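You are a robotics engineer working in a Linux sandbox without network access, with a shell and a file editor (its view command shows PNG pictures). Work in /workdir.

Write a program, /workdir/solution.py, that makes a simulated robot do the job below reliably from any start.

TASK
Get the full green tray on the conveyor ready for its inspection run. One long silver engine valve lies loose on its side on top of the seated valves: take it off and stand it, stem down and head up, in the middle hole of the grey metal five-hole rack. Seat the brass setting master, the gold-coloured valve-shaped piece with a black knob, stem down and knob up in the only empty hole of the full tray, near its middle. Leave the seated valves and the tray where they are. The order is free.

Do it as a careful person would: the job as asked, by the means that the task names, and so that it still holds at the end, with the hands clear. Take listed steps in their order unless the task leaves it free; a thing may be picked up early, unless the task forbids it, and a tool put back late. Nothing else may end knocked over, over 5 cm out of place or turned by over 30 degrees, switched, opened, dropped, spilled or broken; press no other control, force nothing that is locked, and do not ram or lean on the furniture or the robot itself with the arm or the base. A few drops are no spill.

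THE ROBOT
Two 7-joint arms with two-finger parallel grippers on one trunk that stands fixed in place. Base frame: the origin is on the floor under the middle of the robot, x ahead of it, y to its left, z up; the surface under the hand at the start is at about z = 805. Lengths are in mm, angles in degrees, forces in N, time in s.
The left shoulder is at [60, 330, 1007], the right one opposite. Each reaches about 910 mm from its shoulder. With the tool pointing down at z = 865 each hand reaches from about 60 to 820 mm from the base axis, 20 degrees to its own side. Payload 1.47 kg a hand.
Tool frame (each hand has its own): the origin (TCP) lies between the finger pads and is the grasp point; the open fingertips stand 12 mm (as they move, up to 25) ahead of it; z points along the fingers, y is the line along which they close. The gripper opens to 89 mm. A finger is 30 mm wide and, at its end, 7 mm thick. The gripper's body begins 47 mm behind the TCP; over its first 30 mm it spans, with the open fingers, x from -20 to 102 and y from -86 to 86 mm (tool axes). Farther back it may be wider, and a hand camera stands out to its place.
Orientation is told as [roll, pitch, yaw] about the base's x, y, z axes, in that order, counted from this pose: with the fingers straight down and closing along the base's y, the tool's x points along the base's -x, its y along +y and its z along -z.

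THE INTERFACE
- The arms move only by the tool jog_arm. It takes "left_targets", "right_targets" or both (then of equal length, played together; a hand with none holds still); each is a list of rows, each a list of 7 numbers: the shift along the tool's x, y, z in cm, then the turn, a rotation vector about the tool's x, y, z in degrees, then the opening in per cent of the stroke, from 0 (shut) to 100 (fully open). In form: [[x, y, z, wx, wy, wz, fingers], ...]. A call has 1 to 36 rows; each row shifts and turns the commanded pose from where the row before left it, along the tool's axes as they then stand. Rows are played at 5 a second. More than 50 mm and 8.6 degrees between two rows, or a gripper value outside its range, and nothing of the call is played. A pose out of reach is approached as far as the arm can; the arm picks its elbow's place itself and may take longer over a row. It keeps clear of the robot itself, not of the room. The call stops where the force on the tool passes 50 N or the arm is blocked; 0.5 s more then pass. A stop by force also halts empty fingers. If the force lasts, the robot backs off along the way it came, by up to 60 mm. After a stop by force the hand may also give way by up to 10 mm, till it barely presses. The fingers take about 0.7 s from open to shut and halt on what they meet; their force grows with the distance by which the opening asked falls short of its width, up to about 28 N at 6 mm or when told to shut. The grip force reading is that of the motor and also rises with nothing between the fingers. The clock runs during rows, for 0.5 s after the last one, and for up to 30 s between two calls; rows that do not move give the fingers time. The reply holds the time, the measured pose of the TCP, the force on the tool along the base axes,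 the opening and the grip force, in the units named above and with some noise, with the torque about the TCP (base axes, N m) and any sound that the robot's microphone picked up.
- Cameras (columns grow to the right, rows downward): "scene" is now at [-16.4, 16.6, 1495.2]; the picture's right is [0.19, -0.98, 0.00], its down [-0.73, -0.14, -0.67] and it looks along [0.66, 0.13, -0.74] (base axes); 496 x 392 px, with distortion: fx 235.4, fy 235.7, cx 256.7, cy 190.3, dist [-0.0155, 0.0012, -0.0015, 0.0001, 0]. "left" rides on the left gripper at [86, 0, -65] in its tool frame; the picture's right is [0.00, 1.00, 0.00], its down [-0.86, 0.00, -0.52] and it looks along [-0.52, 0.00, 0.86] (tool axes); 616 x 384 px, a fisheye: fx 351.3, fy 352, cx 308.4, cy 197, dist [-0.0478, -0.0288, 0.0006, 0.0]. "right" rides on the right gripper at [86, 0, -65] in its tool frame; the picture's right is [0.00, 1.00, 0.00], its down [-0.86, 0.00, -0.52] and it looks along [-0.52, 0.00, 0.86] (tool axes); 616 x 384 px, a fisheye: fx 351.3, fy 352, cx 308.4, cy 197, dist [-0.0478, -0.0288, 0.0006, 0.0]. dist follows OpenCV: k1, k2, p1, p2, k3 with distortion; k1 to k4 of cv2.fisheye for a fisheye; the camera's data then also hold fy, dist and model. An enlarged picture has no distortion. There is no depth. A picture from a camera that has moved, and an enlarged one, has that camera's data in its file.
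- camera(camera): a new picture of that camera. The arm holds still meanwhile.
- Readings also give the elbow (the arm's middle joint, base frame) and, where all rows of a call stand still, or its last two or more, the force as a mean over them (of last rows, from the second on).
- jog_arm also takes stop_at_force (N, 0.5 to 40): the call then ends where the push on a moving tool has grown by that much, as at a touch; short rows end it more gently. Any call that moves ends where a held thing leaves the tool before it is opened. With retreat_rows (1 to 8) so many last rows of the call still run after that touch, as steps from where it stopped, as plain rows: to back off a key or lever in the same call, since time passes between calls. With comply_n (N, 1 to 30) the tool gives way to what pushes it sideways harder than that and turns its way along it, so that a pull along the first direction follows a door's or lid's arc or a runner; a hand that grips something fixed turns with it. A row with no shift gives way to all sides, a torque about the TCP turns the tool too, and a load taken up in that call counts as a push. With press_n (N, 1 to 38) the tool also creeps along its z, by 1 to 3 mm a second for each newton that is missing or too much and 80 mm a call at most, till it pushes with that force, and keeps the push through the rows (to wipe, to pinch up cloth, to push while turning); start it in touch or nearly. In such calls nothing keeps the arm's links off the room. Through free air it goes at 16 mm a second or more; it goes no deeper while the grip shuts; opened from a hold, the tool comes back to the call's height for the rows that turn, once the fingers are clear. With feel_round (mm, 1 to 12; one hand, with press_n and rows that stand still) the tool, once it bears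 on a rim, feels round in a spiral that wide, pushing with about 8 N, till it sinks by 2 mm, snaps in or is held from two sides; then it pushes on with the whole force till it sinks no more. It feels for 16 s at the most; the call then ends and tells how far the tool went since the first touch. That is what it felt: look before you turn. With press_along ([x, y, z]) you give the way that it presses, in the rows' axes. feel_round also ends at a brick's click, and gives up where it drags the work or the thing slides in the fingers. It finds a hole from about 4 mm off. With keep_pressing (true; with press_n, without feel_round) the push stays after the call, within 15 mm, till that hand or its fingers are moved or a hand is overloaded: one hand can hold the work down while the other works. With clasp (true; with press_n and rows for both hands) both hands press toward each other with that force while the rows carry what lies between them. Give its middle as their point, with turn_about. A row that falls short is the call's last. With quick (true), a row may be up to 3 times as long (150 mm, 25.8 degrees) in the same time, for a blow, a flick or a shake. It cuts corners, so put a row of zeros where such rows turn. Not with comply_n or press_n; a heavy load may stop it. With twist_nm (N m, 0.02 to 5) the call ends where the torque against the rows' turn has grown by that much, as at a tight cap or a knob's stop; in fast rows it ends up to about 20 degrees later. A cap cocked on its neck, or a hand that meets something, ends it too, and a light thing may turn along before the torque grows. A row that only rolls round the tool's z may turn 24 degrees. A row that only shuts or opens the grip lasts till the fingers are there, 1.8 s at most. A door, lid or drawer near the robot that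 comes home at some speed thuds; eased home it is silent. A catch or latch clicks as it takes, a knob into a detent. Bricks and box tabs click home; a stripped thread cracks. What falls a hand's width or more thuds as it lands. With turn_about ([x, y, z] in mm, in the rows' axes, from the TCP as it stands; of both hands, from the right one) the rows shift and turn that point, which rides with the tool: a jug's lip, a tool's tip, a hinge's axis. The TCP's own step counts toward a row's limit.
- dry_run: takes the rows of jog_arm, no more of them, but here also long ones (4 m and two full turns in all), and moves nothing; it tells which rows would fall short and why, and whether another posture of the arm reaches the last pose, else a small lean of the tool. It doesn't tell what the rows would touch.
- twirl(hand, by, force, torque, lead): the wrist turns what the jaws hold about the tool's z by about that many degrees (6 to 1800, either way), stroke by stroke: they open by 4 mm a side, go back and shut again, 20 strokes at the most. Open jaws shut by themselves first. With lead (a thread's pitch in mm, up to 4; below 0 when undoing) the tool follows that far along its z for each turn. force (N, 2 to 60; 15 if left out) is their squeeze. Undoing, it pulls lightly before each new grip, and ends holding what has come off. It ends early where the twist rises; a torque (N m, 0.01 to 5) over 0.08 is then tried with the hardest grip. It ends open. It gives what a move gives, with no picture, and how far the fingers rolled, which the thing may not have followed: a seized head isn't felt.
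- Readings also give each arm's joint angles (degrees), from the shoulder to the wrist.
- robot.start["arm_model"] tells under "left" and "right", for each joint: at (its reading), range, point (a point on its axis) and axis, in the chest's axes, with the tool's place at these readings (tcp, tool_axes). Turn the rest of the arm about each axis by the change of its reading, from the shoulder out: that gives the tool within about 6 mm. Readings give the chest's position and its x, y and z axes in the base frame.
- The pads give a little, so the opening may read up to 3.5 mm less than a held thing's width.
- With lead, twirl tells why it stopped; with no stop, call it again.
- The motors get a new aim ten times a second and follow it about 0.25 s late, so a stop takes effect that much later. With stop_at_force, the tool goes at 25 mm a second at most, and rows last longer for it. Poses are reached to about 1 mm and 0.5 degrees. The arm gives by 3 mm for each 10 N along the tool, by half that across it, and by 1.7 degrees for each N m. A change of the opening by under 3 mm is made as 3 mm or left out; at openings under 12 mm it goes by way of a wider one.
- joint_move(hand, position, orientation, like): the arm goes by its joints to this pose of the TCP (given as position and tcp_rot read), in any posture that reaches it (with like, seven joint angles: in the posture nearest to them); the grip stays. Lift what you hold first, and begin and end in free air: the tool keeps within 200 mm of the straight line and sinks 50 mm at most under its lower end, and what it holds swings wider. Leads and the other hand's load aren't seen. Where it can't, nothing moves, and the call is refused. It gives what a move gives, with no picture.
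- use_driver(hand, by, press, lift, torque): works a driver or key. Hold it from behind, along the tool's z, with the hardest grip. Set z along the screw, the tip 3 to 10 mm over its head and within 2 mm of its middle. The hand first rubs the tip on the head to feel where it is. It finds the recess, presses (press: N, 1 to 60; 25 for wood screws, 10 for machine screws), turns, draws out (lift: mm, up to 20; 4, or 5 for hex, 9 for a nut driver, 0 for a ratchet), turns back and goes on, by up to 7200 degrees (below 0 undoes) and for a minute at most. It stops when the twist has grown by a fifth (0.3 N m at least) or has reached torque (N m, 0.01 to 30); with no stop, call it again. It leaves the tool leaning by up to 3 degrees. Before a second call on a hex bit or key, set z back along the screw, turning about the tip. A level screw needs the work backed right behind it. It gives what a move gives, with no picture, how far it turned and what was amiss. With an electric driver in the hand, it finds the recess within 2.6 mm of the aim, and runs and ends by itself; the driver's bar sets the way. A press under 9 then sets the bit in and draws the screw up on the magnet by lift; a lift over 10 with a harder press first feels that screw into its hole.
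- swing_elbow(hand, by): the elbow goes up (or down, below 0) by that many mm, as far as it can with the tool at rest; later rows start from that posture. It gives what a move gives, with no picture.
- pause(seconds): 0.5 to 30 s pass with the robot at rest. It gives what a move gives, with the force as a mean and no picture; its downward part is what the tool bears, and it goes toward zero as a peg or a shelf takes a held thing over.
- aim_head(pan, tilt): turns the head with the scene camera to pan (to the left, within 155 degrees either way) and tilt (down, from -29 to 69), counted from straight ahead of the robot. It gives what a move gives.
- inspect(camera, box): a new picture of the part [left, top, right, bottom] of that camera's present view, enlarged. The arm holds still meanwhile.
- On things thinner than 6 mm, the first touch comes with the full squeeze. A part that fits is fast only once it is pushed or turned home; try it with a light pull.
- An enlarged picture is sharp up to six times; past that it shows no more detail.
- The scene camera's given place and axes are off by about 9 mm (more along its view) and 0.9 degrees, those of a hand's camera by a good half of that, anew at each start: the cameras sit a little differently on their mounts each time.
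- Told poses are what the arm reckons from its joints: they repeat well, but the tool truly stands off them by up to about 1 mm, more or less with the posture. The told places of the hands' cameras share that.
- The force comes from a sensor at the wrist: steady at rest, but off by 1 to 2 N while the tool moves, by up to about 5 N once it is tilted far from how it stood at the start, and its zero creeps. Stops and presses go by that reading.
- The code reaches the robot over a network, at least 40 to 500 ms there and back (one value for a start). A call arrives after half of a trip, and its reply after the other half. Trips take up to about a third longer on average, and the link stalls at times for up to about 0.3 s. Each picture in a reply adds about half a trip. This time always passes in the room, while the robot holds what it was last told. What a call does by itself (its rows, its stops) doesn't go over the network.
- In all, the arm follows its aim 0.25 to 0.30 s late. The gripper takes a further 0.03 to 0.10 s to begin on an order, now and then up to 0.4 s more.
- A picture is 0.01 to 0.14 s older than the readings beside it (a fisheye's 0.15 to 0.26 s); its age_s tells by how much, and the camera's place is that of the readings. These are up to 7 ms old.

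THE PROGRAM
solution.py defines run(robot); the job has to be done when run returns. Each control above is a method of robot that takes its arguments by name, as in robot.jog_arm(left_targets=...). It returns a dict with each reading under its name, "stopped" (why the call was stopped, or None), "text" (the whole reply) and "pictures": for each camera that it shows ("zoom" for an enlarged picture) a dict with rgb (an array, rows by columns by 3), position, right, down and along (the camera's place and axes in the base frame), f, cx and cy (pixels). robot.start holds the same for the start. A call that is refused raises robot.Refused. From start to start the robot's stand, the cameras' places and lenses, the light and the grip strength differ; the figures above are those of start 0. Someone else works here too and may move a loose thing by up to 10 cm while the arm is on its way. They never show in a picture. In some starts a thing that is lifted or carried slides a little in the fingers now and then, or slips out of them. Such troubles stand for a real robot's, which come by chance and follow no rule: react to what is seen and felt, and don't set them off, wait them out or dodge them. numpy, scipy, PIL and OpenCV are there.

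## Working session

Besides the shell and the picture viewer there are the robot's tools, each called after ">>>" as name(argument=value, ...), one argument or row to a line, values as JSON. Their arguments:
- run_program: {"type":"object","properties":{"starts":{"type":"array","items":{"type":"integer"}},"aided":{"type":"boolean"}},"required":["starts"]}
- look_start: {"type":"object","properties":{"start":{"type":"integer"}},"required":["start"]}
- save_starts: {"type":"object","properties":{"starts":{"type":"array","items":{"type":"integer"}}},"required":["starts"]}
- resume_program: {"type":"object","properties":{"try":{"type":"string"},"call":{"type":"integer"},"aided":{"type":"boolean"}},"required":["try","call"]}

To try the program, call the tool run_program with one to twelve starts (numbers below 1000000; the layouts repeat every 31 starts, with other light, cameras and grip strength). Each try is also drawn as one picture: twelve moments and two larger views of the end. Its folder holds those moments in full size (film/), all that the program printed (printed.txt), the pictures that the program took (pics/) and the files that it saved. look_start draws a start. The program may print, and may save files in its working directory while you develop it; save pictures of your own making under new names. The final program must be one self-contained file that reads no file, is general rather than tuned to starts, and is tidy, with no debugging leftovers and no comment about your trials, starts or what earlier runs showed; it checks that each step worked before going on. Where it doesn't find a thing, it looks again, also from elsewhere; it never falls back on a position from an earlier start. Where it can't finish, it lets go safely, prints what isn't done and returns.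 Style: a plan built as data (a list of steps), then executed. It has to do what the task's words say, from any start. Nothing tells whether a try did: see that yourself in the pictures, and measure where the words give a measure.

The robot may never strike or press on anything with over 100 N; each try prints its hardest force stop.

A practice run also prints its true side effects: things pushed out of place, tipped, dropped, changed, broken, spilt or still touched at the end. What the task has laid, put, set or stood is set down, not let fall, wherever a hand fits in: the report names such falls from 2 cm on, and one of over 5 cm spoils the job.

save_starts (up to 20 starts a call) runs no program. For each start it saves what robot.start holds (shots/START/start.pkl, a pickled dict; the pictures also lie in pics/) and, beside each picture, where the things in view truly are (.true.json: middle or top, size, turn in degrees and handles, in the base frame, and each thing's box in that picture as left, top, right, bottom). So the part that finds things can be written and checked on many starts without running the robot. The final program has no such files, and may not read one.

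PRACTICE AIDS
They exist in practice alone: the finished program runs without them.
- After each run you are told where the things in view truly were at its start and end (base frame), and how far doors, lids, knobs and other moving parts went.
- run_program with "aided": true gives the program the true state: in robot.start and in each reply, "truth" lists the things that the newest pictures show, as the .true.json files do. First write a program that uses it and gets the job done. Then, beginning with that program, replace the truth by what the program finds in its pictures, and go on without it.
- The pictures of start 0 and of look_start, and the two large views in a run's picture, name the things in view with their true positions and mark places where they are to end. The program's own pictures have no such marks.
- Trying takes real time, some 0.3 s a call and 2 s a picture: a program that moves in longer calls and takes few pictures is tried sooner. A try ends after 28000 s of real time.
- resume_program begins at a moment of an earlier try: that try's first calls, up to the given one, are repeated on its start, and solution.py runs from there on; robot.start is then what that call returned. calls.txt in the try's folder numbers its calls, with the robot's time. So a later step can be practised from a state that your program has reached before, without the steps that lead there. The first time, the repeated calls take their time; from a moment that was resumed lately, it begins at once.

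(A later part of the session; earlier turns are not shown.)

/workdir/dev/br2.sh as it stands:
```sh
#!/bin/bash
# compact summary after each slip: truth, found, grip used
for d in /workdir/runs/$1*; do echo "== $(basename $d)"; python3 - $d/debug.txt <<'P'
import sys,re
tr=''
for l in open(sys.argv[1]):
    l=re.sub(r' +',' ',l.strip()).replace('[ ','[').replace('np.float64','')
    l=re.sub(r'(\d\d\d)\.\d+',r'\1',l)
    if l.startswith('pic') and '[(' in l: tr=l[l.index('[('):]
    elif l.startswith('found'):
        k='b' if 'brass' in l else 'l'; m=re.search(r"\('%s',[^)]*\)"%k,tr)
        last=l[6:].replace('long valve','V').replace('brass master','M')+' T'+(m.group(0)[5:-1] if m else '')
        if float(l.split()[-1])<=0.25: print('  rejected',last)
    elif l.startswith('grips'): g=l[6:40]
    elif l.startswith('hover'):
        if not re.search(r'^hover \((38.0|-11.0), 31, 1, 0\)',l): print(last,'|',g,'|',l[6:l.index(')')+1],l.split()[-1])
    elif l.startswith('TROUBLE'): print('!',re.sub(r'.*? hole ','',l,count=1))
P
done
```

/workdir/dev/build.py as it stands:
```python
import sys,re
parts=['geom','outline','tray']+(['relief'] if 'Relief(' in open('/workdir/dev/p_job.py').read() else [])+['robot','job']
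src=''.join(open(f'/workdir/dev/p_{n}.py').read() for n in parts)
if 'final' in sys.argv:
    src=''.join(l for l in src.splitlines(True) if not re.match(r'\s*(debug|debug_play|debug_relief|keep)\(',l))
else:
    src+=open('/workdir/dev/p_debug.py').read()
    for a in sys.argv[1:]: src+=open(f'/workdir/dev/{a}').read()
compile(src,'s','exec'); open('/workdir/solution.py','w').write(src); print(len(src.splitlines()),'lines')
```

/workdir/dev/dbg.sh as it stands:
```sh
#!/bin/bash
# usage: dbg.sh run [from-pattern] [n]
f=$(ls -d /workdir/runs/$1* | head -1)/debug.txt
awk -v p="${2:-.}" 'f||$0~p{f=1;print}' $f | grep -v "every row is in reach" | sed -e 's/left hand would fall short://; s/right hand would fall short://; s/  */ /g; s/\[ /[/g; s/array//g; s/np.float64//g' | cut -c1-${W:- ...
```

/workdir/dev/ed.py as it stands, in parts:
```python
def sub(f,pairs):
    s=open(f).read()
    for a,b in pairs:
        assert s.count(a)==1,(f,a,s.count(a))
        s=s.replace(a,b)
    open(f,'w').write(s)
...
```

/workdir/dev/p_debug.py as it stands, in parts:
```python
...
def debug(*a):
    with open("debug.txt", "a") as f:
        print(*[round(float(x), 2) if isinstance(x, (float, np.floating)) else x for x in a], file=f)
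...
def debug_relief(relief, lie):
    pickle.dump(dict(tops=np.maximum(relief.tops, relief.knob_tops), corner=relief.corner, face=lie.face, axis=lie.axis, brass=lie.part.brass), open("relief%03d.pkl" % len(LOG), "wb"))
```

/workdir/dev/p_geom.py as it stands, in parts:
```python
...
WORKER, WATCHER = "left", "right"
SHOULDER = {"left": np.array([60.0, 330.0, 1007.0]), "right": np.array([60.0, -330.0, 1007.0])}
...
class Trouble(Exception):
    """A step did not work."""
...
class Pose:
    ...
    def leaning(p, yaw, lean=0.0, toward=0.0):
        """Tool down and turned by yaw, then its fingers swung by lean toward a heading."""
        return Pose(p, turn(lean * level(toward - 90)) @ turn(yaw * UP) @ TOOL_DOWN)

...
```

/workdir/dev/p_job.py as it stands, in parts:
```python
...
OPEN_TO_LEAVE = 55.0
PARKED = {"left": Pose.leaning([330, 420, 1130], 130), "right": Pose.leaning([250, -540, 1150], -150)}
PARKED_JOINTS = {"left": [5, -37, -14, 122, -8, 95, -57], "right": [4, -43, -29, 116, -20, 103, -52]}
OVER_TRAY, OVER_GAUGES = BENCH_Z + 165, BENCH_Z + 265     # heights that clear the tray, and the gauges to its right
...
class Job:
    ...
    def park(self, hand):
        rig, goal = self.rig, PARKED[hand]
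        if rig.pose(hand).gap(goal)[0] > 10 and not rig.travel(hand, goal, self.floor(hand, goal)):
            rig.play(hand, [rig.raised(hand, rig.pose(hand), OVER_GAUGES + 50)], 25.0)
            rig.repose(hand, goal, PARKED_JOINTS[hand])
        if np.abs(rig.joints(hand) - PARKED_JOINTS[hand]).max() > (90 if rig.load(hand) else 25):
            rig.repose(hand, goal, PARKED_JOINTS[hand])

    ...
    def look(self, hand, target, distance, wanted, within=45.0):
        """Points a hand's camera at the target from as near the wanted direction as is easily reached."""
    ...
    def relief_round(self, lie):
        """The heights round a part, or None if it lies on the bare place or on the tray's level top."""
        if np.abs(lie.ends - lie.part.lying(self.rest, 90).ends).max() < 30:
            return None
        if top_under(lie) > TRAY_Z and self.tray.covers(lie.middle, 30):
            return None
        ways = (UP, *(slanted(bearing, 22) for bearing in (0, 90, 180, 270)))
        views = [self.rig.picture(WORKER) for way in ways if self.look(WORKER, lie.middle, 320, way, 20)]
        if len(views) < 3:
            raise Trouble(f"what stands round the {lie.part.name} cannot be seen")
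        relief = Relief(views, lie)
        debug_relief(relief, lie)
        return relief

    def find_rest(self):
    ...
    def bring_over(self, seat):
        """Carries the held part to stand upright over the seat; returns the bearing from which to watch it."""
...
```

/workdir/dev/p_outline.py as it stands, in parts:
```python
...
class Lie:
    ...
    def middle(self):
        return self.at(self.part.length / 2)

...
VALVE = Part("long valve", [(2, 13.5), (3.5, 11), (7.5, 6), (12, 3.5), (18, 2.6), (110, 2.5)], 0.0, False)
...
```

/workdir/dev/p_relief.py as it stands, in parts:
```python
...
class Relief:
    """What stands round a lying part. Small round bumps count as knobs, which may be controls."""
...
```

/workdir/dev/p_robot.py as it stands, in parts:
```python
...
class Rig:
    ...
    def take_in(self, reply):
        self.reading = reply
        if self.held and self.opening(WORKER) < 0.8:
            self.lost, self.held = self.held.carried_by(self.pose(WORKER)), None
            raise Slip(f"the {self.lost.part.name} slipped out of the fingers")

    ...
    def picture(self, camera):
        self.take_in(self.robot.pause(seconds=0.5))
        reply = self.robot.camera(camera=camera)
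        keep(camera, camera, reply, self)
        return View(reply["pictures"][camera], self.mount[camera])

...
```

```bash
cd /workdir; d=$(ls -d runs/025_start2*); ls $d $d/film | head -40; ls runs | tail -8; sed -n 1,60p dev/p_geom.py; cat dev/x_moved.py
```

```text
runs/025_start2:
calls.txt
debug.txt
film
film.png
log001.pkl
log002.pkl
log003.pkl
log004.pkl
log005.pkl
log006.pkl
log007.pkl
log008.pkl
log009.pkl
log010.pkl
log011.pkl
log012.pkl
log013.pkl
log014.pkl
log015.pkl
log016.pkl
log017.pkl
log018.pkl
log019.pkl
log020.pkl
log021.pkl
log022.pkl
log023.pkl
log024.pkl
log025.pkl
log026.pkl
log027.pkl
log028.pkl
log029.pkl
log030.pkl
log031.pkl
log032.pkl
log033.pkl
log034.pkl
log035.pkl
023_start7
024_start10
024_start3
024_start8
024_start9
025_start1
025_start2
025_start6
"""Stands the loose engine valve in the rack's middle hole and seats the brass master in the tray.

The left hand does the handling. The right hand's camera watches each stem over its hole.
Lengths are in mm and angles in degrees, in the base frame unless said otherwise.
"""
import copy
from collections import namedtuple
from functools import lru_cache, partial
from itertools import product

import cv2
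import numpy as np
from scipy import fft, ndimage, optimize
from scipy.spatial import cKDTree
from scipy.spatial.transform import Rotation

# The robot
WORKER, WATCHER = "left", "right"
SHOULDER = {"left": np.array([60.0, 330.0, 1007.0]), "right": np.array([60.0, -330.0, 1007.0])}
UP = np.array([0.0, 0.0, 1.0])
TOOL_DOWN = np.diag([-1.0, 1.0, -1.0])
WRIST_BEHIND, WRIST_ASIDE = 247.0, 76.0
EASY_REACH, FULL_REACH, NEAREST_REACH = 618.0, 641.0, 240.0     # from the shoulder to the wrist
STROKE = 88.8
LENS_AT = np.array([86.0, 0.0, -65.0])
LENS_AXES = np.array([[0, 1, 0], [-0.8557, 0, -0.5175], [-0.5175, 0, 0.8557]]).T
FINGER_REACH = 25.0      # from the TCP to the tips of nearly shut fingers
FINGER_EDGES = [[(11, 44.4, 11.2), (-11, 44.4, 11.2)], [(-14.6, 44.4, 6), (-14.6, 44.4, -20)],
                [(14.2, 47, 10.6), (14.2, 50.6, 10.6)]]     # of an open finger, as its camera sees it
HAND_CORNERS = np.array([(x, side * y, z) for side in (1, -1) for x, y, z in [
    (-15, 30, -20), (15, 30, -20), (-20, 70, -47), (26, 70, -47), (102, 16, -52), (72, 16, -68),
    (-45, 45, -150), (45, 45, -150), (-55, 55, -280), (55, 55, -280)]], float)
HAND_BALLS = np.array([(0, 0, 0, 50), (0, 0, -60, 80), (86, 0, -65, 35), (0, 0, -150, 60), (0, 0, -250, 85)], float)

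# The things
BENCH_Z = 805.0
TRAY_Z = BENCH_Z + 124    # the seated heads' rims
TRAY_DEPTH = 99.0        # how far the master's tip goes down below them
HEAD_SPACING = 33.1
HEAD_RADIUS, STEM_RADIUS, KNOB_RADIUS = 13.6, 2.5, 5.9
RACK_HEIGHT, RACK_DEPTH = 43.0, 35.0
POST_SPACING, POST_RADIUS, FUNNEL_RADIUS = 45.0, 14.5, 11.5

# Contrasts below which an edge counts as faint
PART_EDGE, RACK_EDGE = 0.03, 0.012


class Trouble(Exception):
    """A step did not work."""


class Slip(Trouble):
    """The held part fell out of the fingers."""


# ---------------------------------------------------------------- geometry

def unit(v):
    v = np.asarray(v, float)
    return v / np.linalg.norm(v, axis=-1, keepdims=True)

ONCE = set()
def once(key):
    return key not in ONCE and not ONCE.add(key)
_pick, _insert = Job.pick, Job.insert
def pick(self, lie, grips, relief, worst):
    if ("hover", lie.part.name) not in ONCE:
        lie = Lie(lie.part, lie.face + [-25, 60, 0], lie.axis)
    try:
        return _pick(self, lie, grips, relief, worst)
    except Trouble:
        ONCE.add(("hover", lie.part.name)); raise
def insert(self, seat):
    if self.rig.held.part is VALVE:
        if once("rack"):
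            seat.mouth = seat.mouth + [30, 70, 0]
        elif once("wrong"):
            k = [0, 1, 3, 4][int(self.rig.reading["time_s"] * 10) % 4]
            seat = copy.copy(seat); by = seat.offsets[k]
            seat.mouth, seat.offsets = seat.mouth + by, seat.offsets - by
            print("wrong hole", k)
    return _insert(self, seat)
Job.pick, Job.insert = pick, insert
```

View /workdir/start0/pics/000_scene.png

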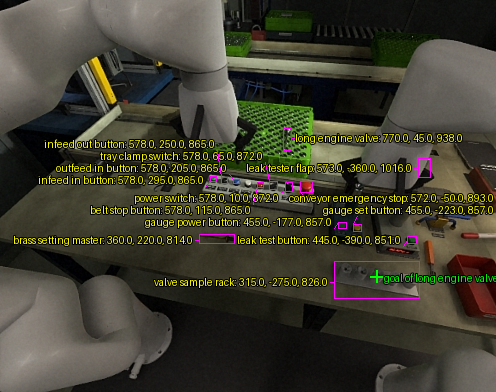

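```bash
cd /workdir/dev; mkdir -p old5; cp p_*.py old5/; cat ed.py; python3 - <<'E'
from ed import *
sub('p_job.py','''        views = [self.rig.picture(WORKER) for way in ways if self.look(WORKER, lie.middle, 320, way, 20)]
        if len(views) < 3:
            raise Trouble(f"what stands round the {lie.part.name} cannot be seen")
        relief = Relief(views, lie)
        debug_relief(relief, lie)
        return relief
''','''        hands = (WATCHER, WORKER) if lie.middle[1] < SHOULDER[WATCHER][1] else (WORKER, WATCHER)
        for hand, other in (hands, hands[::-1]):
            self.park(other)
            views = [self.rig.picture(hand) for way in ways if self.look(hand, lie.middle, 320, way, 20)]
            if len(views) >= 3:
                self.park(WATCHER)
                debug_relief(Relief(views, lie), lie)
                return Relief(views, lie)
        raise Trouble(f"what stands round the {lie.part.name} cannot be seen")
''')
sub('p_job.py','Pose.leaning([250, -540, 1150], -150)','Pose.leaning([230, -610, 1190], -150)')
E
cat x_drop.py; cat x_lane.py
```

```text
def sub(f,pairs):
    s=open(f).read()
    for a,b in pairs:
        assert s.count(a)==1,(f,a,s.count(a))
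        s=s.replace(a,b)
    open(f,'w').write(s)
def between(f,a,b=None):
    s=open(f).read(); i=s.index(a); return s[i:s.index(b,i)] if b else s[i:]

_play = Rig.play
DROPS = {}
def play_with_drops(self, hand, poses, step, angle=6.0, **options):
    if not DROPS:
        DROPS["rng"] = np.random.default_rng(int(self.robot.start["pictures"]["scene"]["rgb"].astype(int).sum()))
        DROPS["left"] = dict(N_DROPS)
    if hand == WORKER and self.held and not options and len(poses) > 4:
        rng, part = DROPS["rng"], self.held.part
        fine = []
        for a, b in zip([self.pose(hand), *poses], poses):
            shift, twist = b.p - a.p, turn_of(a.R.T @ b.R)
            count = int(max(np.linalg.norm(shift) / step, np.linalg.norm(twist) / angle) - 1e-6) + 1
            fine += [Pose(a.p + shift * k / count, a.R @ turn(twist * k / count)) for k in range(1, count + 1)]
        mids = np.array([self.held.carried_by(p).middle for p in fine])
        front = JOB[0].tray.low[0]
        kind = "master" if part is MASTER else "rack" if can_stand_up(self.held) else "valve"
        ks = [k for k in range(2, len(fine) - 1) if ZONE[kind][0] < mids[k][0] - front < ZONE[kind][1] and mids[k][1] < ZONE[kind][2]]
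        if DROPS["left"][kind] and len(fine) > 10 and ks:
            DROPS["left"][kind] -= 1
            k = int(rng.choice(ks))
            if k > 30:
                _play(self, hand, fine[:k - 8], step * 1.2, angle * 1.2)
                fine, mids, k = fine[k - 8:], mids[k - 8:], 8
            rows = self.rows(hand, fine[:k + 2])["left_targets"]
            for r in rows[k:]: r[6] = 30.0
            self.robot.jog_arm(left_targets=rows)
            debug("FORCED DROP", part.name, mids[k], self.held.carried_by(fine[k]).axis)
            print("forced drop", part.name[0], mids[k].round())
            self.take_in(self.robot.jog_arm(left_targets=[[0, 0, 0, 0, 0, 0, 0]] * 5))
    return _play(self, hand, poses, step, angle, **options)
Rig.play = play_with_drops
JOB = []
_init = Job.__init__
def init(self, robot):
    _init(self, robot); JOB.append(self)
Job.__init__ = init
N_DROPS = dict(valve=1, rack=1, master=1)
ZONE = dict(valve=(-999, 999, 999), rack=(-999, 999, 999), master=(-999, 999, 999))
N_DROPS = dict(valve=1, rack=1, master=1)
ZONE.update(valve=(-200, -20, 999), master=(-130, -10, 999), rack=(-999, 999, -150))Traceback (most recent call last):
  File "<stdin>", line 2, in <module>
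TypeError: sub() takes 2 positional arguments but 3 were given
```

```bash
cd /workdir/dev; python3 - <<'E'
from ed import *
sub('p_job.py',[('''        views = [self.rig.picture(WORKER) for way in ways if self.look(WORKER, lie.middle, 320, way, 20)]
        if len(views) < 3:
            raise Trouble(f"what stands round the {lie.part.name} cannot be seen")
        relief = Relief(views, lie)
        debug_relief(relief, lie)
        return relief
''','''        hands = (WATCHER, WORKER) if lie.middle[1] < SHOULDER[WATCHER][1] else (WORKER, WATCHER)
        for hand, other in (hands, hands[::-1]):
            self.park(other)
            views = [self.rig.picture(hand) for way in ways if self.look(hand, lie.middle, 320, way, 20)]
            if len(views) >= 3:
                self.park(WATCHER)
                debug_relief(Relief(views, lie), lie)
                return Relief(views, lie)
        raise Trouble(f"what stands round the {lie.part.name} cannot be seen")
'''),('Pose.leaning([250, -540, 1150], -150)','Pose.leaning([230, -610, 1190], -150)')])
E
cat > x_far.py <<'E'

_insert = Job.insert
FAR = []
def insert(self, seat):
    rig = self.rig
    if rig.held.part is VALVE and not FAR:
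        FAR.append(1)
        rng = np.random.default_rng(int(rig.robot.start["pictures"]["scene"]["rgb"].astype(int).sum()))
        fake = copy.copy(seat)
        fake.mouth = seat.mouth + [rng.uniform(25, 70), rng.uniform(-90, -10), 0]
        self.bring_over(fake)
        rig.robot.jog_arm(left_targets=[[0, 0, 0, 0, 0, 0, 30]] * 3)
        debug("FORCED DROP", fake.mouth)
        print("forced drop", fake.mouth.round())
        rig.take_in(rig.robot.jog_arm(left_targets=[[0, 0, 0, 0, 0, 0, 0]] * 5))
    return _insert(self, seat)
Job.insert = insert
E
python3 build.py x_far.py
```

```text
1647 lines
```

>>> run_program(
  starts=[2,4,8],
  aided=true,
)

```text
start 2: the program ran to its end; ended at 1146 s after 468 calls; force stops 0; side effects: none; picture: runs/026_start2/film.png
truly, at the start (base frame, mm): long engine valve middle [720.0, -5.0, 938.0], turned 180.0 degrees; third rack hole top [265.0, -325.0, 813.0], turned 0.0 degrees; brass setting master middle [310.0, 170.0, 814.0], turned 0.0 degrees; gauge power button middle [405.0, -227.0, 857.0], slid to -0.0 (shut 0.0, open 4.0); gauge set button middle [405.0, -273.0, 857.0], slid to -0.0 (shut 0.0, open 4.0); leak tester flap middle [523.0, -410.0, 1016.0], turned to 100.0 degrees (shut 0.0, open 100.0); outfeed in button middle [528.0, 155.0, 865.0], slid to -0.0 (shut 0.0, open 4.0); outfeed out button middle [528.0, 110.0, 865.0], slid to -0.0 (shut 0.0, open 4.0); infeed out button middle [528.0, 200.0, 865.0], slid to -0.0 (shut 0.0, open 4.0); conveyor emergency stop middle [522.0, -100.0, 893.0], slid to 0.0 (shut 0.0, open 8.0); belt stop button middle [528.0, 65.0, 865.0], slid to -0.0 (shut 0.0, open 4.0); infeed in button middle [528.0, 245.0, 865.0], slid to -0.0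 (shut 0.0, open 4.0); tray clamp switch middle [528.0, 15.0, 872.0], turned to 0.0 degrees (shut 0.0, open 90.0); engine valve middle [629.0, 135.0, 882.0], turned 0.0 degrees; engine valve middle [629.0, 182.0, 882.0], turned 0.0 degrees; engine valve middle [629.0, 88.0, 882.0], turned 0.0 degrees
truly, at the end (base frame, mm): long engine valve middle [266.0, -329.0, 868.0], turned -61.0 degrees; third rack hole top [265.0, -325.0, 813.0], turned 0.0 degrees; brass setting master middle [769.0, 89.0, 891.0], turned 44.0 degrees; first clamp rod middle [546.0, 437.0, 874.0], slid to -0.0 (shut 0.0, open 32.0); reject bin middle [280.0, -600.0, 835.0], turned 2.0 degrees; infeed in button middle [528.0, 245.0, 865.0], slid to -0.0 (shut 0.0, open 4.0); engine valve middle [629.0, 370.0, 882.0], turned 0.0 degrees; rework bin middle [280.0, -720.0, 835.0], turned -3.0 degrees; engine valve middle [629.0, 323.0, 882.0], turned 0.0 degrees; leak tester flap middle [523.0, -410.0, 1016.0], turned to 100.0 degrees (shut 0.0, open 100.0); infeed out button middle [528.0, 200.0, 865.0], slid to -0.0 (shut 0.0, open 4.0); engine valve middle [652.0, 347.0, 882.0], turned 0.0 degrees; engine valve middle [629.0, 276.0, 882.0], turned 0.0 degrees; engine valve middle [652.0, 300.0, 882.0], turned 0.0 degrees; leak test button middle [395.0, -440.0, 851.0], slid to -0.0 (shut 0.0, open 4.0); magnetic lifter middle [363.0, -504.0, 814.0], turned 80.0 degrees
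truly, parts that move: gauge power button slides from 0 (shut) to 4 (open) mm: -0 at the start, -0 to -0 on the way, -0 at the end; gauge set button slides from 0 (shut) to 4 (open) mm: -0 at the start, -0 to -0 on the way, -0 at the end; leak tester flap turns from 0 (shut) to 100 (open) degrees: 100 at the start, 100 to 100 on the way, 100 at the end; outfeed in button slides from 0 (shut) to 4 (open) mm: -0 at the start, -0 to -0 on the way, -0 at the end; outfeed out button slides from 0 (shut) to 4 (open) mm: -0 at the start, -0 to -0 on the way, -0 at the end; infeed out button slides from 0 (shut) to 4 (open) mm: -0 at the start, -0 to -0 on the way, -0 at the end; conveyor emergency stop slides from 0 (shut) to 8 (open) mm: 0 at the start, 0 to 0 on the way, 0 at the end; belt stop button slides from 0 (shut) to 4 (open) mm: -0 at the start, -0 to -0 on the way, -0 at the end
Trying to stand the loose valve in the rack's middle hole: the long valve slipped out of the fingers.
Trying to stand the loose valve in the rack's middle hole: the long valve slipped out of the fingers.
Trying to stand the loose valve in the rack's middle hole: the long valve slipped out of the fingers.
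forced drop [ 311. -344.  848.]
Trying to stand the loose valve in the rack's middle hole: the long valve slipped out of the fingers.
Done.

start 4: the program ran to its end; ended at 1126 s after 516 calls; force stops 0; side effects: none; picture: runs/026_start4/film.png
truly, at the start (base frame, mm): long engine valve middle [770.0, -5.0, 938.0], turned 180.0 degrees; third rack hole top [315.0, -325.0, 813.0], turned 0.0 degrees; brass setting master middle [360.0, 170.0, 814.0], turned 0.0 degrees; outfeed in button middle [578.0, 155.0, 865.0], slid to -0.0 (shut 0.0, open 4.0); infeed out button middle [578.0, 200.0, 865.0], slid to -0.0 (shut 0.0, open 4.0); outfeed out button middle [578.0, 110.0, 865.0], slid to -0.0 (shut 0.0, open 4.0); infeed in button middle [578.0, 245.0, 865.0], slid to -0.0 (shut 0.0, open 4.0); belt stop button middle [578.0, 65.0, 865.0], slid to -0.0 (shut 0.0, open 4.0); tray clamp switch middle [578.0, 15.0, 872.0], turned to 0.0 degrees (shut 0.0, open 90.0); gauge power button middle [455.0, -227.0, 857.0], slid to -0.0 (shut 0.0, open 4.0); gauge set button middle [455.0, -273.0, 857.0], slid to -0.0 (shut 0.0, open 4.0); conveyor emergency stop middle [572.0, -100.0, 893.0], slid to 0.0 (shut 0.0, open 8.0); power switch middle [578.0, -40.0, 872.0], turned to 90.0 degrees (shut 0.0, open 90.0); leak tester flap middle [573.0, -410.0, 1016.0], turned to 100.0 degrees (shut 0.0, open 100.0); engine valve middle [679.0, 135.0, 882.0], turned 0.0 degrees; engine valve middle [679.0, 182.0, 882.0], turned 0.0 degrees
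truly, at the end (base frame, mm): long engine valve middle [319.0, -327.0, 868.0], turned 117.0 degrees; third rack hole top [315.0, -325.0, 813.0], turned 0.0 degrees; brass setting master middle [819.0, 90.0, 891.0], turned 44.0 degrees; first clamp rod middle [596.0, 437.0, 874.0], slid to -0.0 (shut 0.0, open 32.0); reject bin middle [330.0, -600.0, 835.0], turned 2.0 degrees; rework bin middle [330.0, -720.0, 835.0], turned -3.0 degrees; infeed in button middle [578.0, 245.0, 865.0], slid to -0.0 (shut 0.0, open 4.0); engine valve middle [679.0, 370.0, 882.0], turned 0.0 degrees; infeed out button middle [578.0, 200.0, 865.0], slid to -0.0 (shut 0.0, open 4.0); engine valve middle [679.0, 323.0, 882.0], turned 0.0 degrees; leak tester flap middle [573.0, -410.0, 1016.0], turned to 100.0 degrees (shut 0.0, open 100.0); magnetic lifter middle [413.0, -504.0, 814.0], turned 80.0 degrees; leak test button middle [445.0, -440.0, 851.0], slid to -0.0 (shut 0.0, open 4.0); engine valve middle [679.0, 276.0, 882.0], turned 0.0 degrees; engine valve middle [702.0, 347.0, 882.0], turned 0.0 degrees; outfeed in button middle [578.0, 155.0, 865.0], slid to -0.0 (shut 0.0, open 4.0)
truly, parts that move: outfeed in button slides from 0 (shut) to 4 (open) mm: -0 at the start, -0 to -0 on the way, -0 at the end; infeed out button slides from 0 (shut) to 4 (open) mm: -0 at the start, -0 to -0 on the way, -0 at the end; outfeed out button slides from 0 (shut) to 4 (open) mm: -0 at the start, -0 to -0 on the way, -0 at the end; infeed in button slides from 0 (shut) to 4 (open) mm: -0 at the start, -0 to -0 on the way, -0 at the end; belt stop button slides from 0 (shut) to 4 (open) mm: -0 at the start, -0 to -0 on the way, -0 at the end; tray clamp switch turns from 0 (shut) to 90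 (open) degrees: 0 at the start, 0 to 0 on the way, 0 at the end; gauge power button slides from 0 (shut) to 4 (open) mm: -0 at the start, -0 to -0 on the way, -0 at the end; gauge set button slides from 0 (shut) to 4 (open) mm: -0 at the start, -0 to -0 on the way, -0 at the end
forced drop [ 342. -363.  848.]
Trying to stand the loose valve in the rack's middle hole: the long valve slipped out of the fingers.
Trying to stand the loose valve in the rack's middle hole: the long valve slipped out of the fingers.
Trying to stand the loose valve in the rack's middle hole: the long valve slipped out of the fingers.
Trying to stand the loose valve in the rack's middle hole: the long valve slipped out of the fingers.
Done.

start 8: the program ran to its end; ended at 744 s after 357 calls; force stops 0; side effects: none; picture: runs/026_start8/film.png
truly, at the start (base frame, mm): long engine valve middle [720.0, -5.0, 938.0], turned 180.0 degrees; third rack hole top [265.0, -325.0, 813.0], turned 0.0 degrees; brass setting master middle [310.0, 170.0, 814.0], turned 0.0 degrees; gauge power button middle [405.0, -227.0, 857.0], slid to -0.0 (shut 0.0, open 4.0); conveyor emergency stop middle [522.0, -100.0, 893.0], slid to 0.0 (shut 0.0, open 8.0); gauge set button middle [405.0, -273.0, 857.0], slid to -0.0 (shut 0.0, open 4.0); power switch middle [528.0, -40.0, 872.0], turned to 90.0 degrees (shut 0.0, open 90.0); leak tester flap middle [523.0, -410.0, 1016.0], turned to 100.0 degrees (shut 0.0, open 100.0); tray clamp switch middle [528.0, 15.0, 872.0], turned to 0.0 degrees (shut 0.0, open 90.0); outfeed out button middle [528.0, 110.0, 865.0], slid to -0.0 (shut 0.0, open 4.0); outfeed in button middle [528.0, 155.0, 865.0], slid to -0.0 (shut 0.0, open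 4.0); engine valve middle [629.0, -53.0, 882.0], turned 0.0 degrees; belt stop button middle [528.0, 65.0, 865.0], slid to -0.0 (shut 0.0, open 4.0); infeed out button middle [528.0, 200.0, 865.0], slid to -0.0 (shut 0.0, open 4.0); valve sample rack middle [265.0, -325.0, 826.0], turned 0.0 degrees; engine valve middle [652.0, -76.0, 882.0], turned 0.0 degrees
truly, at the end (base frame, mm): long engine valve middle [269.0, -326.0, 868.0], turned -107.0 degrees; third rack hole top [265.0, -325.0, 813.0], turned 0.0 degrees; brass setting master middle [768.0, 89.0, 891.0], turned 56.0 degrees; first clamp rod middle [546.0, 437.0, 874.0], slid to -0.0 (shut 0.0, open 32.0); reject bin middle [280.0, -600.0, 835.0], turned 2.0 degrees; infeed in button middle [528.0, 245.0, 865.0], slid to -0.0 (shut 0.0, open 4.0); engine valve middle [629.0, 370.0, 882.0], turned 0.0 degrees; rework bin middle [280.0, -720.0, 835.0], turned -3.0 degrees; engine valve middle [629.0, 323.0, 882.0], turned 0.0 degrees; leak tester flap middle [523.0, -410.0, 1016.0], turned to 100.0 degrees (shut 0.0, open 100.0); infeed out button middle [528.0, 200.0, 865.0], slid to -0.0 (shut 0.0, open 4.0); engine valve middle [652.0, 347.0, 882.0], turned 0.0 degrees; engine valve middle [629.0, 276.0, 882.0], turned 0.0 degrees; engine valve middle [652.0, 300.0, 882.0], turned 0.0 degrees; leak test button middle [395.0, -440.0, 851.0], slid to -0.0 (shut 0.0, open 4.0); engine valve middle [675.0, 370.0, 882.0], turned 0.0 degrees
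truly, parts that move: gauge power button slides from 0 (shut) to 4 (open) mm: -0 at the start, -0 to -0 on the way, -0 at the end; conveyor emergency stop slides from 0 (shut) to 8 (open) mm: 0 at the start, 0 to 0 on the way, 0 at the end; gauge set button slides from 0 (shut) to 4 (open) mm: -0 at the start, -0 to -0 on the way, -0 at the end; power switch turns from 0 (shut) to 90 (open) degrees: 90 at the start, 90 to 90 on the way, 90 at the end; leak tester flap turns from 0 (shut) to 100 (open) degrees: 100 at the start, 100 to 100 on the way, 100 at the end; tray clamp switch turns from 0 (shut) to 90 (open) degrees: 0 at the start, 0 to 0 on the way, 0 at the end; outfeed out button slides from 0 (shut) to 4 (open) mm: -0 at the start, -0 to -0 on the way, -0 at the end; outfeed in button slides from 0 (shut) to 4 (open) mm: -0 at the start, -0 to -0 on the way, -0 at the end
forced drop [ 305. -364.  848.]
Trying to stand the loose valve in the rack's middle hole: the long valve slipped out of the fingers.
Done.
```

```bash
cd /workdir/dev; ./br2.sh 026; for s in 2 4 8; do W=170 ./dbg.sh 026_start$s . 5000 | grep -E "park r|repose r" | head -3; W=170 ./dbg.sh 026_start$s . 5000 | grep -B2 "slipped out" | grep -v "^pic" ; done
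```

```text
== 026_start2
V [775 -4.81 942] [666 -3.85 930] 0.56 T 720, -5, 938, 180, 84 | 4 [(4.0, 0.0, (38.0, -24, 1, 0)),  | (38.0, -24, 1, 0) 0.74
! the long valve slipped out of the fingers
V [763 -30.37 941] [655 -13.66 930] 0.49 T 708, -23, 936, -97, 86 | 6 [(3.9, 0.0, (38.0, -24, 1, 0)),  | (38.0, -24, 1, 0) 0.64
! the long valve slipped out of the fingers
V [722 112 938] [613 120 929] 0.61 T 667, 116, 935, -104, 85 | 2 [(3.5, 0.0, (38.0, 6, 1, 0)), (4 | (38.0, 6, 1, 0) 0.68
! the long valve slipped out of the fingers
V [724 252 937] [614 257 930] 0.64 T 668, 255, 935, -97, 85 | 2 [(2.2, 0.0, (38.0, 6, 1, 0)), (3 | (38.0, 6, 1, 0) 0.72
! the long valve slipped out of the fingers
V [324. -388 817] [316 -278 806] 0.51 T 319, -333, 813, -14, 84 | 23 [(3.0, 0.0, (38.0, -9, 1, 0)),  | (38.0, -9, 1, 0) 0.63
== 026_start4
V [825. -6.51 943] [715 -5.71 932 ] 0.58 T 770, -5, 938, 180, 84 | 7 [(4.6, 0.0, (38.0, -34, 1, 0)),  | (38.0, -34, 1, 0) 0.7
! the long valve slipped out of the fingers
V [368 -420 820. ] [339 -315 808] 0.48 T 354, -367, 817, -165, 88 | 31 [(9.8, 4.4, (38.0, -24, 1, 12)) | (38.0, -24, 1, 12) 0.58
! the long valve slipped out of the fingers
V [387 -352 819] [348 -250 807 ] 0.49 T 368, -300, 813, 22, 84 | 34 [(2.9, 0.0, (38.0, -9, 1, 0)),  | (38.0, -9, 1, 0) 0.65
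! the long valve slipped out of the fingers
V [383 -295 819] [351 -191 807] 0.58 T 367, -243, 813, 18, 84 | 48 [(2.0, 0.0, (38.0, 6, 1, 0)), ( | (38.0, -9, 1, 0) 0.63
! the long valve slipped out of the fingers
== 026_start8
V [774 -6.22 942] [664 -5.98 931] 0.6 T 720, -5, 938, 180, 84 | 6 [(3.9, 0.0, (38.0, -24, 1, 0)),  | (38.0, -24, 1, 0) 0.71
! the long valve slipped out of the fingers
V [319 -370 819] [337 -262 807] 0.58 T 330, -316, 813, -151, 84 | 28 [(2.9, 0.0, (38.0, -9, 1, 0)),  | (38.0, -9, 1, 0) 0.51
play 7.0 park r [230. -610. 1190.] off [-0.4 0.1 0.8] J [10 -38 -39 101 -24 108 -61] ez 1263 F [-0.2, -0.2, -0.2] open 88.8 
play 65.2 park r [230. -610. 1190.] off [0. -0.1 -1. ] J [88 26 -158 103 10 102 -100] ez 1291 F [0.0, 0.1, 0.2] open 88.8 
play 69.4 repose r [230. -610. 1190.] off [-0.1 0.2 0.3] J [1 -34 -36 102 -20 106 -66] ez 1274 F [-0.3, -0.2, -0.2] open 88.8 
held [34.84 -0.43 41.81] [-0.91 0.01 -0.41]
play 245.1 close_on l [716.7 -4.2 989.1] off [-0.2 -0.3 0.1] J [33 35 -4 75 -18 44 40] ez 1217 F [-0.6, 0.1, 0.0] open 0.0 stopped in row 3 (left hand): the held thing le
TROUBLE stand the loose valve in the rack's middle hole the long valve slipped out of the fingers
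--
play 306.1 close_on l [705.8 -21.5 988.9] off [-1.1 0.3 0. ] J [42 34 -16 78 -3 41 24] ez 1221 F [-0.1, 0.1, -0.8] open 5.6 
play 309.5 carry l [390.4 251.9 951.6] off [291.6 -102. 51.2] J [36 14 -20 107 -5 27 17] ez 1279 F [-0.8, 0.1, -0.1] open 0.0 stopped in row 10 (left hand): the held thin
TROUBLE stand the loose valve in the rack's middle hole the long valve slipped out of the fingers
--
play 372.7 close_on l [685.3 115. 989.6] off [-0.4 0.4 -0.1] J [-3 55 57 44 -43 97 30] ez 1151 F [-0.1, -0.1, -0.1] open 5.6 
play 376.2 carry l [363. 111.3 908.6] off [295.9 190.8 125.4] J [-73 24 85 111 -40 42 28] ez 1274 F [-0.4, -0.1, -0.3] open 0.0 stopped in row 12 (left hand): the held th
TROUBLE stand the loose valve in the rack's middle hole the long valve slipped out of the fingers
--
play 532.4 carry l [305. -326.8 955.9] off [-0.3 -1.1 -0.4] J [36 32 33 97 -128 6 111] ez 1232 F [0.5, -0.4, -1.0] open 5.6 
FORCED DROP [311.25 -343.55 847.99]
TROUBLE stand the loose valve in the rack's middle hole the long valve slipped out of the fingers
play 6.6 park r [230. -610. 1190.] off [0.2 -0.3 -0.8] J [14 -40 -40 101 -26 109 -58] ez 1257 F [0.1, 0.2, -0.2] open 88.8 
play 54.5 park r [230. -610. 1190.] off [0.6 -1. -1.7] J [88 27 -158 103 10 102 -100] ez 1291 F [0.0, 0.2, -0.1] open 88.8 
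play 58.4 repose r [230. -610. 1190.] off [0. 0.1 0.4] J [1 -34 -36 102 -20 106 -66] ez 1274 F [0.0, 0.2, -0.1] open 88.8 
play 281.9 carry l [335. -345.8 955.7] off [-0.7 -0.4 0.2] J [-84 -36 152 91 117 4 -101] ez 1216 F [-0.4, 0.2, 0.5] open 5.7 
FORCED DROP [342.09 -363.19 847.98]
TROUBLE stand the loose valve in the rack's middle hole the long valve slipped out of the fingers
--
play 430.8 close_on l [359.7 -359.9 868.1] off [-0.1 -0.2 -0.9] J [48 47 22 79 4 29 -15] ez 1170 F [0.3, -0.3, 0.5] open 5.7 
play 432.5 carry l [369.6 -11.8 860.4] off [-7.8 -297.8 46.7] J [41 36 25 93 7 27 -20] ez 1217 F [0.4, -0.4, 1.1] open 0.0 stopped in row 5 (left hand): the held thing le
TROUBLE stand the loose valve in the rack's middle hole the long valve slipped out of the fingers
--
play 556.8 close_on l [371.4 -307.8 864.5] off [-1. 0.3 0.1] J [-97 -46 152 77 28 48 -21] ez 1177 F [0.8, -0.4, -0.1] open 5.7 
play 558.9 carry l [369.6 -21.5 855.2] off [1.7 -190.5 45.7] J [-94 -27 149 100 26 44 -34] ez 1247 F [0.9, -0.1, 0.0] open 0.0 stopped in row 8 (left hand): the held thin
TROUBLE stand the loose valve in the rack's middle hole the long valve slipped out of the fingers
--
held [32.47 -0.41 1.4 ] [-0.85 -0. 0.52]
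play 764.5 close_on l [369.4 -43.9 863.5] off [0.2 0.4 0.1] J [-87 -34 136 99 7 76 -43] ez 1230 F [0.9, -0.1, 0.2] open 0.3 
TROUBLE stand the loose valve in the rack's middle hole the long valve slipped out of the fingers
play 6.5 park r [230. -610. 1190.] off [0.6 -0.7 -1.8] J [2 -34 -37 102 -20 106 -65] ez 1273 F [0.4, -0.6, 0.1] open 88.8 
play 55.0 park r [230. -610. 1190.] off [1.1 -0.9 0.8] J [75 -77 -26 92 -58 150 -15] ez 1120 F [0.5, -0.1, -0.1] open 88.8 
play 57.3 repose r [230. -610. 1190.] off [-0.1 -0.3 0.4] J [1 -34 -36 102 -20 106 -66] ez 1274 F [0.2, -0.4, 0.1] open 88.8 
play 279.0 carry l [299.1 -346.9 955.7] off [0.4 -0.5 -1.3] J [30 38 43 95 -121 11 98] ez 1213 F [0.8, 1.5, 0.6] open 5.5 
FORCED DROP [305.25 -364.49 847.98]
TROUBLE stand the loose valve in the rack's middle hole the long valve slipped out of the fingers
```

```bash
cd /workdir/dev; python3 - <<'E'
from ed import *
sub('p_job.py',[('[4, -43, -29, 116, -20, 103, -52]','[1, -34, -36, 102, -20, 106, -66]')])
E
sed -n 60,210p p_geom.py; cat p_tray.py; sed -n 286,301p p_job.py
```

```text
    return v / np.linalg.norm(v, axis=-1, keepdims=True)


def turn(vector):
    """Rotation matrix of a rotation vector in degrees."""
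    return Rotation.from_rotvec(np.radians(vector)).as_matrix()


def turn_of(matrix):
    return np.degrees(Rotation.from_matrix(matrix).as_rotvec())


def turn_between(a, b):
    """The shortest rotation vector that takes direction a to direction b."""
    axis = np.cross(a, b)
    size = np.linalg.norm(axis)
    return axis / max(size, 1e-9) * np.degrees(np.arctan2(size, np.dot(a, b)))


def level(heading):
    angle = np.radians(heading)
    return np.stack([np.cos(angle), np.sin(angle), 0 * angle], -1)


def slanted(bearing, slant):
    """The direction that leans from straight up by slant, toward a bearing."""
    return np.cos(np.radians(slant)) * UP + np.sin(np.radians(slant)) * level(bearing)


def angle_between(a, b):
    return float(np.linalg.norm(turn_between(a, b)))


def heading_of(v):
    return float(np.degrees(np.arctan2(v[1], v[0])))


def at_height(point, z):
    return np.array([point[0], point[1], z], float)


class Pose:
    """A frame: its origin p and its axes R (as columns)."""

    def __init__(self, p, R):
        self.p, self.R = np.array(p, float), np.array(R, float)

    @staticmethod
    def leaning(p, yaw, lean=0.0, toward=0.0):
        """Tool down and turned by yaw, then its fingers swung by lean toward a heading."""
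        return Pose(p, turn(lean * level(toward - 90)) @ turn(yaw * UP) @ TOOL_DOWN)

    def swing_and_yaw(self):
        swing = turn_between(-UP, self.R[:, 2])
        return swing, heading_of(-turn(-swing) @ self.R[:, 0])

    def shifted(self, by):
        return Pose(self.p + by, self.R)

    def to_base(self, points):
        return np.asarray(points) @ self.R.T + self.p

    def to_own(self, points):
        return (np.asarray(points) - self.p) @ self.R

    def gap(self, other):
        return np.linalg.norm(self.p - other.p), np.linalg.norm(turn_of(self.R.T @ other.R))


class View:
    """A picture with its camera. mount = the camera's true shift and turn from its told place.

    whole = the view of which it is an enlarged part."""

    def __init__(self, picture, mount=np.zeros(6), whole=None):
        self.rgb = picture["rgb"]
        self.focal = np.array([picture["f"], picture.get("fy", picture["f"])])
        self.centre = np.array([picture["cx"], picture["cy"]])
        self.fisheye = self.ignores_fingers = picture.get("model") == "fisheye"
        self.whole = whole
        self.dist = np.array(picture.get("dist", np.zeros(5)), float)
        axes = np.column_stack([picture["right"], picture["down"], picture["along"]])
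        self.told = Pose(picture["position"], Rotation.from_matrix(axes).as_matrix())
        self.size = np.array(self.rgb.shape[1::-1])
        self.backdrop = []      # pictures of what lies behind the thing that is looked for
        self.fields = {}        # edge fields, kept once they are worked out
        self.remount(mount)

    def remount(self, mount):
        self.eye = Pose(self.told.to_base(mount[:3]), self.told.R @ turn(mount[3:]))

    def bend(self, slope):
        """Distance from the picture's centre, in focal lengths, of a ray with this slope."""
        k = self.dist
        if self.fisheye:
            a = np.arctan(slope)
            return a * (1 + k[0] * a ** 2 + k[1] * a ** 4 + k[2] * a ** 6)
        return slope * (1 + k[0] * slope ** 2 + k[1] * slope ** 4)

    def project(self, points):
        q = self.eye.to_own(points)
        flat = q[..., :2] / np.maximum(q[..., 2:], 1e-3)
        slope = np.linalg.norm(flat, axis=-1, keepdims=True) + 1e-12
        return flat * self.bend(np.minimum(slope, 4.0)) / slope * self.focal + self.centre

    def scale(self, point):
        """Pixels to a mm at this point."""
        return self.focal[0] / np.linalg.norm(point - self.eye.p)

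    def rays(self, pixels):
        flat = (np.asarray(pixels, float) - self.centre) / self.focal
        radius = np.linalg.norm(flat, axis=-1, keepdims=True) + 1e-12
        slopes = np.tan(np.linspace(0, 1.3, 2000))
        flat = flat * np.interp(radius, self.bend(slopes), slopes) / radius
        return unit(np.concatenate([flat, np.ones_like(radius)], -1)) @ self.eye.R.T

    def on_level(self, pixels, z):
        rays = self.rays(pixels)
        return self.eye.p + rays * (z - self.eye.p[2]) / rays[..., 2:]

    def shows(self, points):
        """Whether the points are in the picture, and clear of where a hand's open fingers show."""
        pixels = self.project(points)
        inside = np.all((pixels >= 3) & (pixels <= self.size - 4), axis=-1)
        across, down = np.moveaxis(np.abs((pixels - [self.centre[0], 0])), -1, 0)
        fingers = (across > 95) & (across < 175 + 0.7 * (down - 245)) & (down > 245)
        return inside & (self.whole.shows(points) if self.whole else ~(fingers & self.ignores_fingers))

    def sample(self, points, image=None):
        """The picture's values at a 2-D array of points in the room."""
        pixels = self.project(points).astype(np.float32)
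        image = self.rgb.astype(np.float32) if image is None else image
        return cv2.remap(image, pixels, None, cv2.INTER_LINEAR, borderMode=cv2.BORDER_REPLICATE)

    def against(self, others, z):
        """This view, with other views of the level z, each taken so far aside, as its backdrop."""
        view = copy.copy(self)
        points = self.on_level(np.dstack(np.meshgrid(*map(np.arange, self.size))), z)
        view.backdrop, view.fields = [other.sample(points + aside) for other, aside in others], {}
        return view


def level_grid(centre, reach, step):
    """Points of a level square about centre; rows run along y, columns along x."""
    ticks = np.arange(-reach, reach + step / 2, step)
    x, y = np.meshgrid(ticks, ticks)
    return np.asarray(centre, float) + np.stack([x, y, 0 * x], -1)


# ---------------------------------------------------------------- the tray, and the cameras' true places

def metal_map(view, grid):
    """1 where the level grid shows something other than green plastic, 0 on the plastic."""
    green = view.sample(grid, greenness(view.rgb))
    plastic = green[green > 0.3]
    full = np.median(plastic) if plastic.size > 100 else 0.55
    return np.clip(0.5 + (0.58 - green / full) * 2.5, 0, 1)


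def find_tray(view):
    """The middle of the largest green top within the arms' reach, or None."""
    grid = level_grid([650, 0, TRAY_Z], 600, 2.0)
    green = (view.sample(grid, greenness(view.rgb)) > 0.25) & view.shows(grid)
    labels, count = ndimage.label(ndimage.binary_closing(green, iterations=8))
    areas = 4 * np.bincount(labels.ravel())[1:]
    if not count or areas.max() < 90000:
        return None
    return grid[labels == 1 + areas.argmax()].mean(0)


def find_heads(view, centre):
    """The middles of those seated heads that are seen whole and from well above."""
    grid = level_grid(centre, 300, 1.0)
    labels, _ = ndimage.label(metal_map(view, grid) > 0.5)
    middles = []
    for number, box in enumerate(ndimage.find_objects(labels), 1):
        points = grid[box][labels[box] == number]
        if not 400 < len(points) < 760:
            continue
        middle = points.mean(0)
        is_round = np.linalg.norm(points - middle, axis=1).max() < 1.17 * np.sqrt(len(points) / np.pi)
        if is_round and unit(view.eye.p - middle)[2] > 0.62 and view.shows(points).all():
            middles.append(middle)
    return np.reshape(middles, (-1, 3))


def number_heads(sightings):
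    """Numbers the heads of several views, so that the same head has one number in all of them."""
    known, numbers = sightings[0], [np.arange(len(sightings[0]))]
    for points in sightings[1:]:
        tree = cKDTree(known)
        distance, nearest = tree.query(points)
        if (distance < 17).sum() > 4:
            points = points + np.median((known[nearest] - points)[distance < 17], axis=0)
            distance, nearest = tree.query(points)
        new = distance > 12
        nearest[new] = len(known) + np.arange(new.sum())
        known = np.vstack([known, points[new]])
        numbers.append(nearest)
    return np.concatenate(numbers)


def finger_shift(views):
    """How far the camera has to be shifted for its open fingers to show where they are."""
    blend = copy.copy(views[0])
    blend.rgb, blend.ignores_fingers = np.mean([view.rgb for view in views], 0), False
    R = blend.told.R @ LENS_AXES.T
    tool = Pose(blend.told.p - R @ LENS_AT, R)
    edges = np.array([np.multiply(edge, [1, side, 1]) for edge in FINGER_EDGES for side in (1, -1)])
    points = tool.to_base(np.vstack([np.linspace(a, b, 14) for a, b in edges]))
    tangents = np.repeat(unit(edges[:, 1] - edges[:, 0]), 14, 0) @ R.T
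    shift, score = fit_outline([blend], lambda x, eye: (points - (x @ blend.told.R.T)[:, None], tangents),
                               tool.p, [4, 4, 6], 0.08)
    debug("finger", shift, score)
    return shift if score > 0.4 else np.zeros(3)


def calibrate(views, centre):
    """Finds a hand camera's mount from its views of the tray and of its own fingers.

    Returns the mount, the seated heads' places and how far the views still disagree (mm)."""
    seen = [(view, view.project(find_heads(view, centre))) for view in views]
    seen = sorted([pair for pair in seen if len(pair[1]) >= 8], key=lambda pair: -len(pair[1]))
    if len(seen) < 3:
        raise Trouble("too few views show the seated valves")

    def sightings(x):
        for view in views:
            view.remount(x[:6])
        return [view.on_level(pixels, x[6]) for view, pixels in seen]

    def scatter(x):
        points = np.vstack(sightings(x))
        heads = np.column_stack([np.bincount(numbers, axis) / np.bincount(numbers) for axis in points.T])
        return (points - heads[numbers])[:, :2], heads

    x = np.r_[np.zeros(6), centre[2]]
    for slack in (3.0, 3.0, 0.05):
        numbers, guess = number_heads(sightings(x)), np.r_[x[:3], 0, 0, 0, centre[2]]
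        leeway = np.array([slack, slack, slack, 0.15, 0.15, 0.15, 1.0])
        x = optimize.least_squares(lambda x: np.r_[scatter(x)[0].ravel(), (x - guess) / leeway],
                                   x, loss="soft_l1", f_scale=1.5).x
        sightings(x)
        x[:3] += finger_shift(views)
    misfit, heads = scatter(x)
    return x[:6], heads, float(np.median(np.linalg.norm(misfit, axis=1)))


class Tray:
    """The seated heads, which stand in a square pattern."""

    def __init__(self, heads):
        pairs = cKDTree(heads).query_pairs(1.1 * HEAD_SPACING, output_type="ndarray")
        links = heads[pairs[:, 0]] - heads[pairs[:, 1]]
        heading = np.degrees(np.angle(np.sum((links[:, 0] + 1j * links[:, 1]) ** 4))) / 4
        self.neighbours = np.array([HEAD_SPACING * (i * level(heading) + j * level(heading + 90))
                                    for i in (-1, 0, 1) for j in (-1, 0, 1) if i or j])
        self.heads = heads[np.bincount(pairs.ravel(), minlength=len(heads)) >= 2]
        self.low, self.high = self.heads.min(0), self.heads.max(0)
        self.centre = at_height((self.low + self.high) / 2, TRAY_Z)

    def covers(self, points, margin):
        return np.all((points > self.low - margin)[..., :2] & (points < self.high + margin)[..., :2], axis=-1)

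    def empty_hole(self, view):
        """The green place of the pattern that has heads all round it, or None."""
        heads = find_heads(view, self.centre)
        if len(heads) < 8:
            return None
        votes = (heads[:, None] + self.neighbours).reshape(-1, 3)
        for group in sorted(cKDTree(votes).query_ball_point(votes, 6.0), key=len, reverse=True):
            place = np.median(votes[group], axis=0)
            if len(group) >= 6 and metal_map(view, level_grid(place, 8, 1.0)).mean() < 0.45:
                return Seat(place, self.neighbours, [(0, 13.2)], TRAY_DEPTH, PART_EDGE, 4)
        return None
                debug("hole", seat.mouth)
                return seat
        if known:
            return known
        raise Trouble("the tray's empty hole is not in sight")

    def search(self, part):
        """Goes from place to place; yields each view with a way in which the part may lie in it."""
        tray, bench = ([Station(place, None, None) for place in places]
                       for places in (self.tray_places(), self.bench_places()))
        stations = self.stations[::-1] + tray if part.brass else tray + self.stations
        if part in self.last_seen:
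            last = self.last_seen[part]
            stations.sort(key=lambda station: np.linalg.norm((station.place - last)[:2]))
            if self.tray.covers(last, 0):
                stations.insert(0, Station(at_height(last, TRAY_Z), None, None))
```

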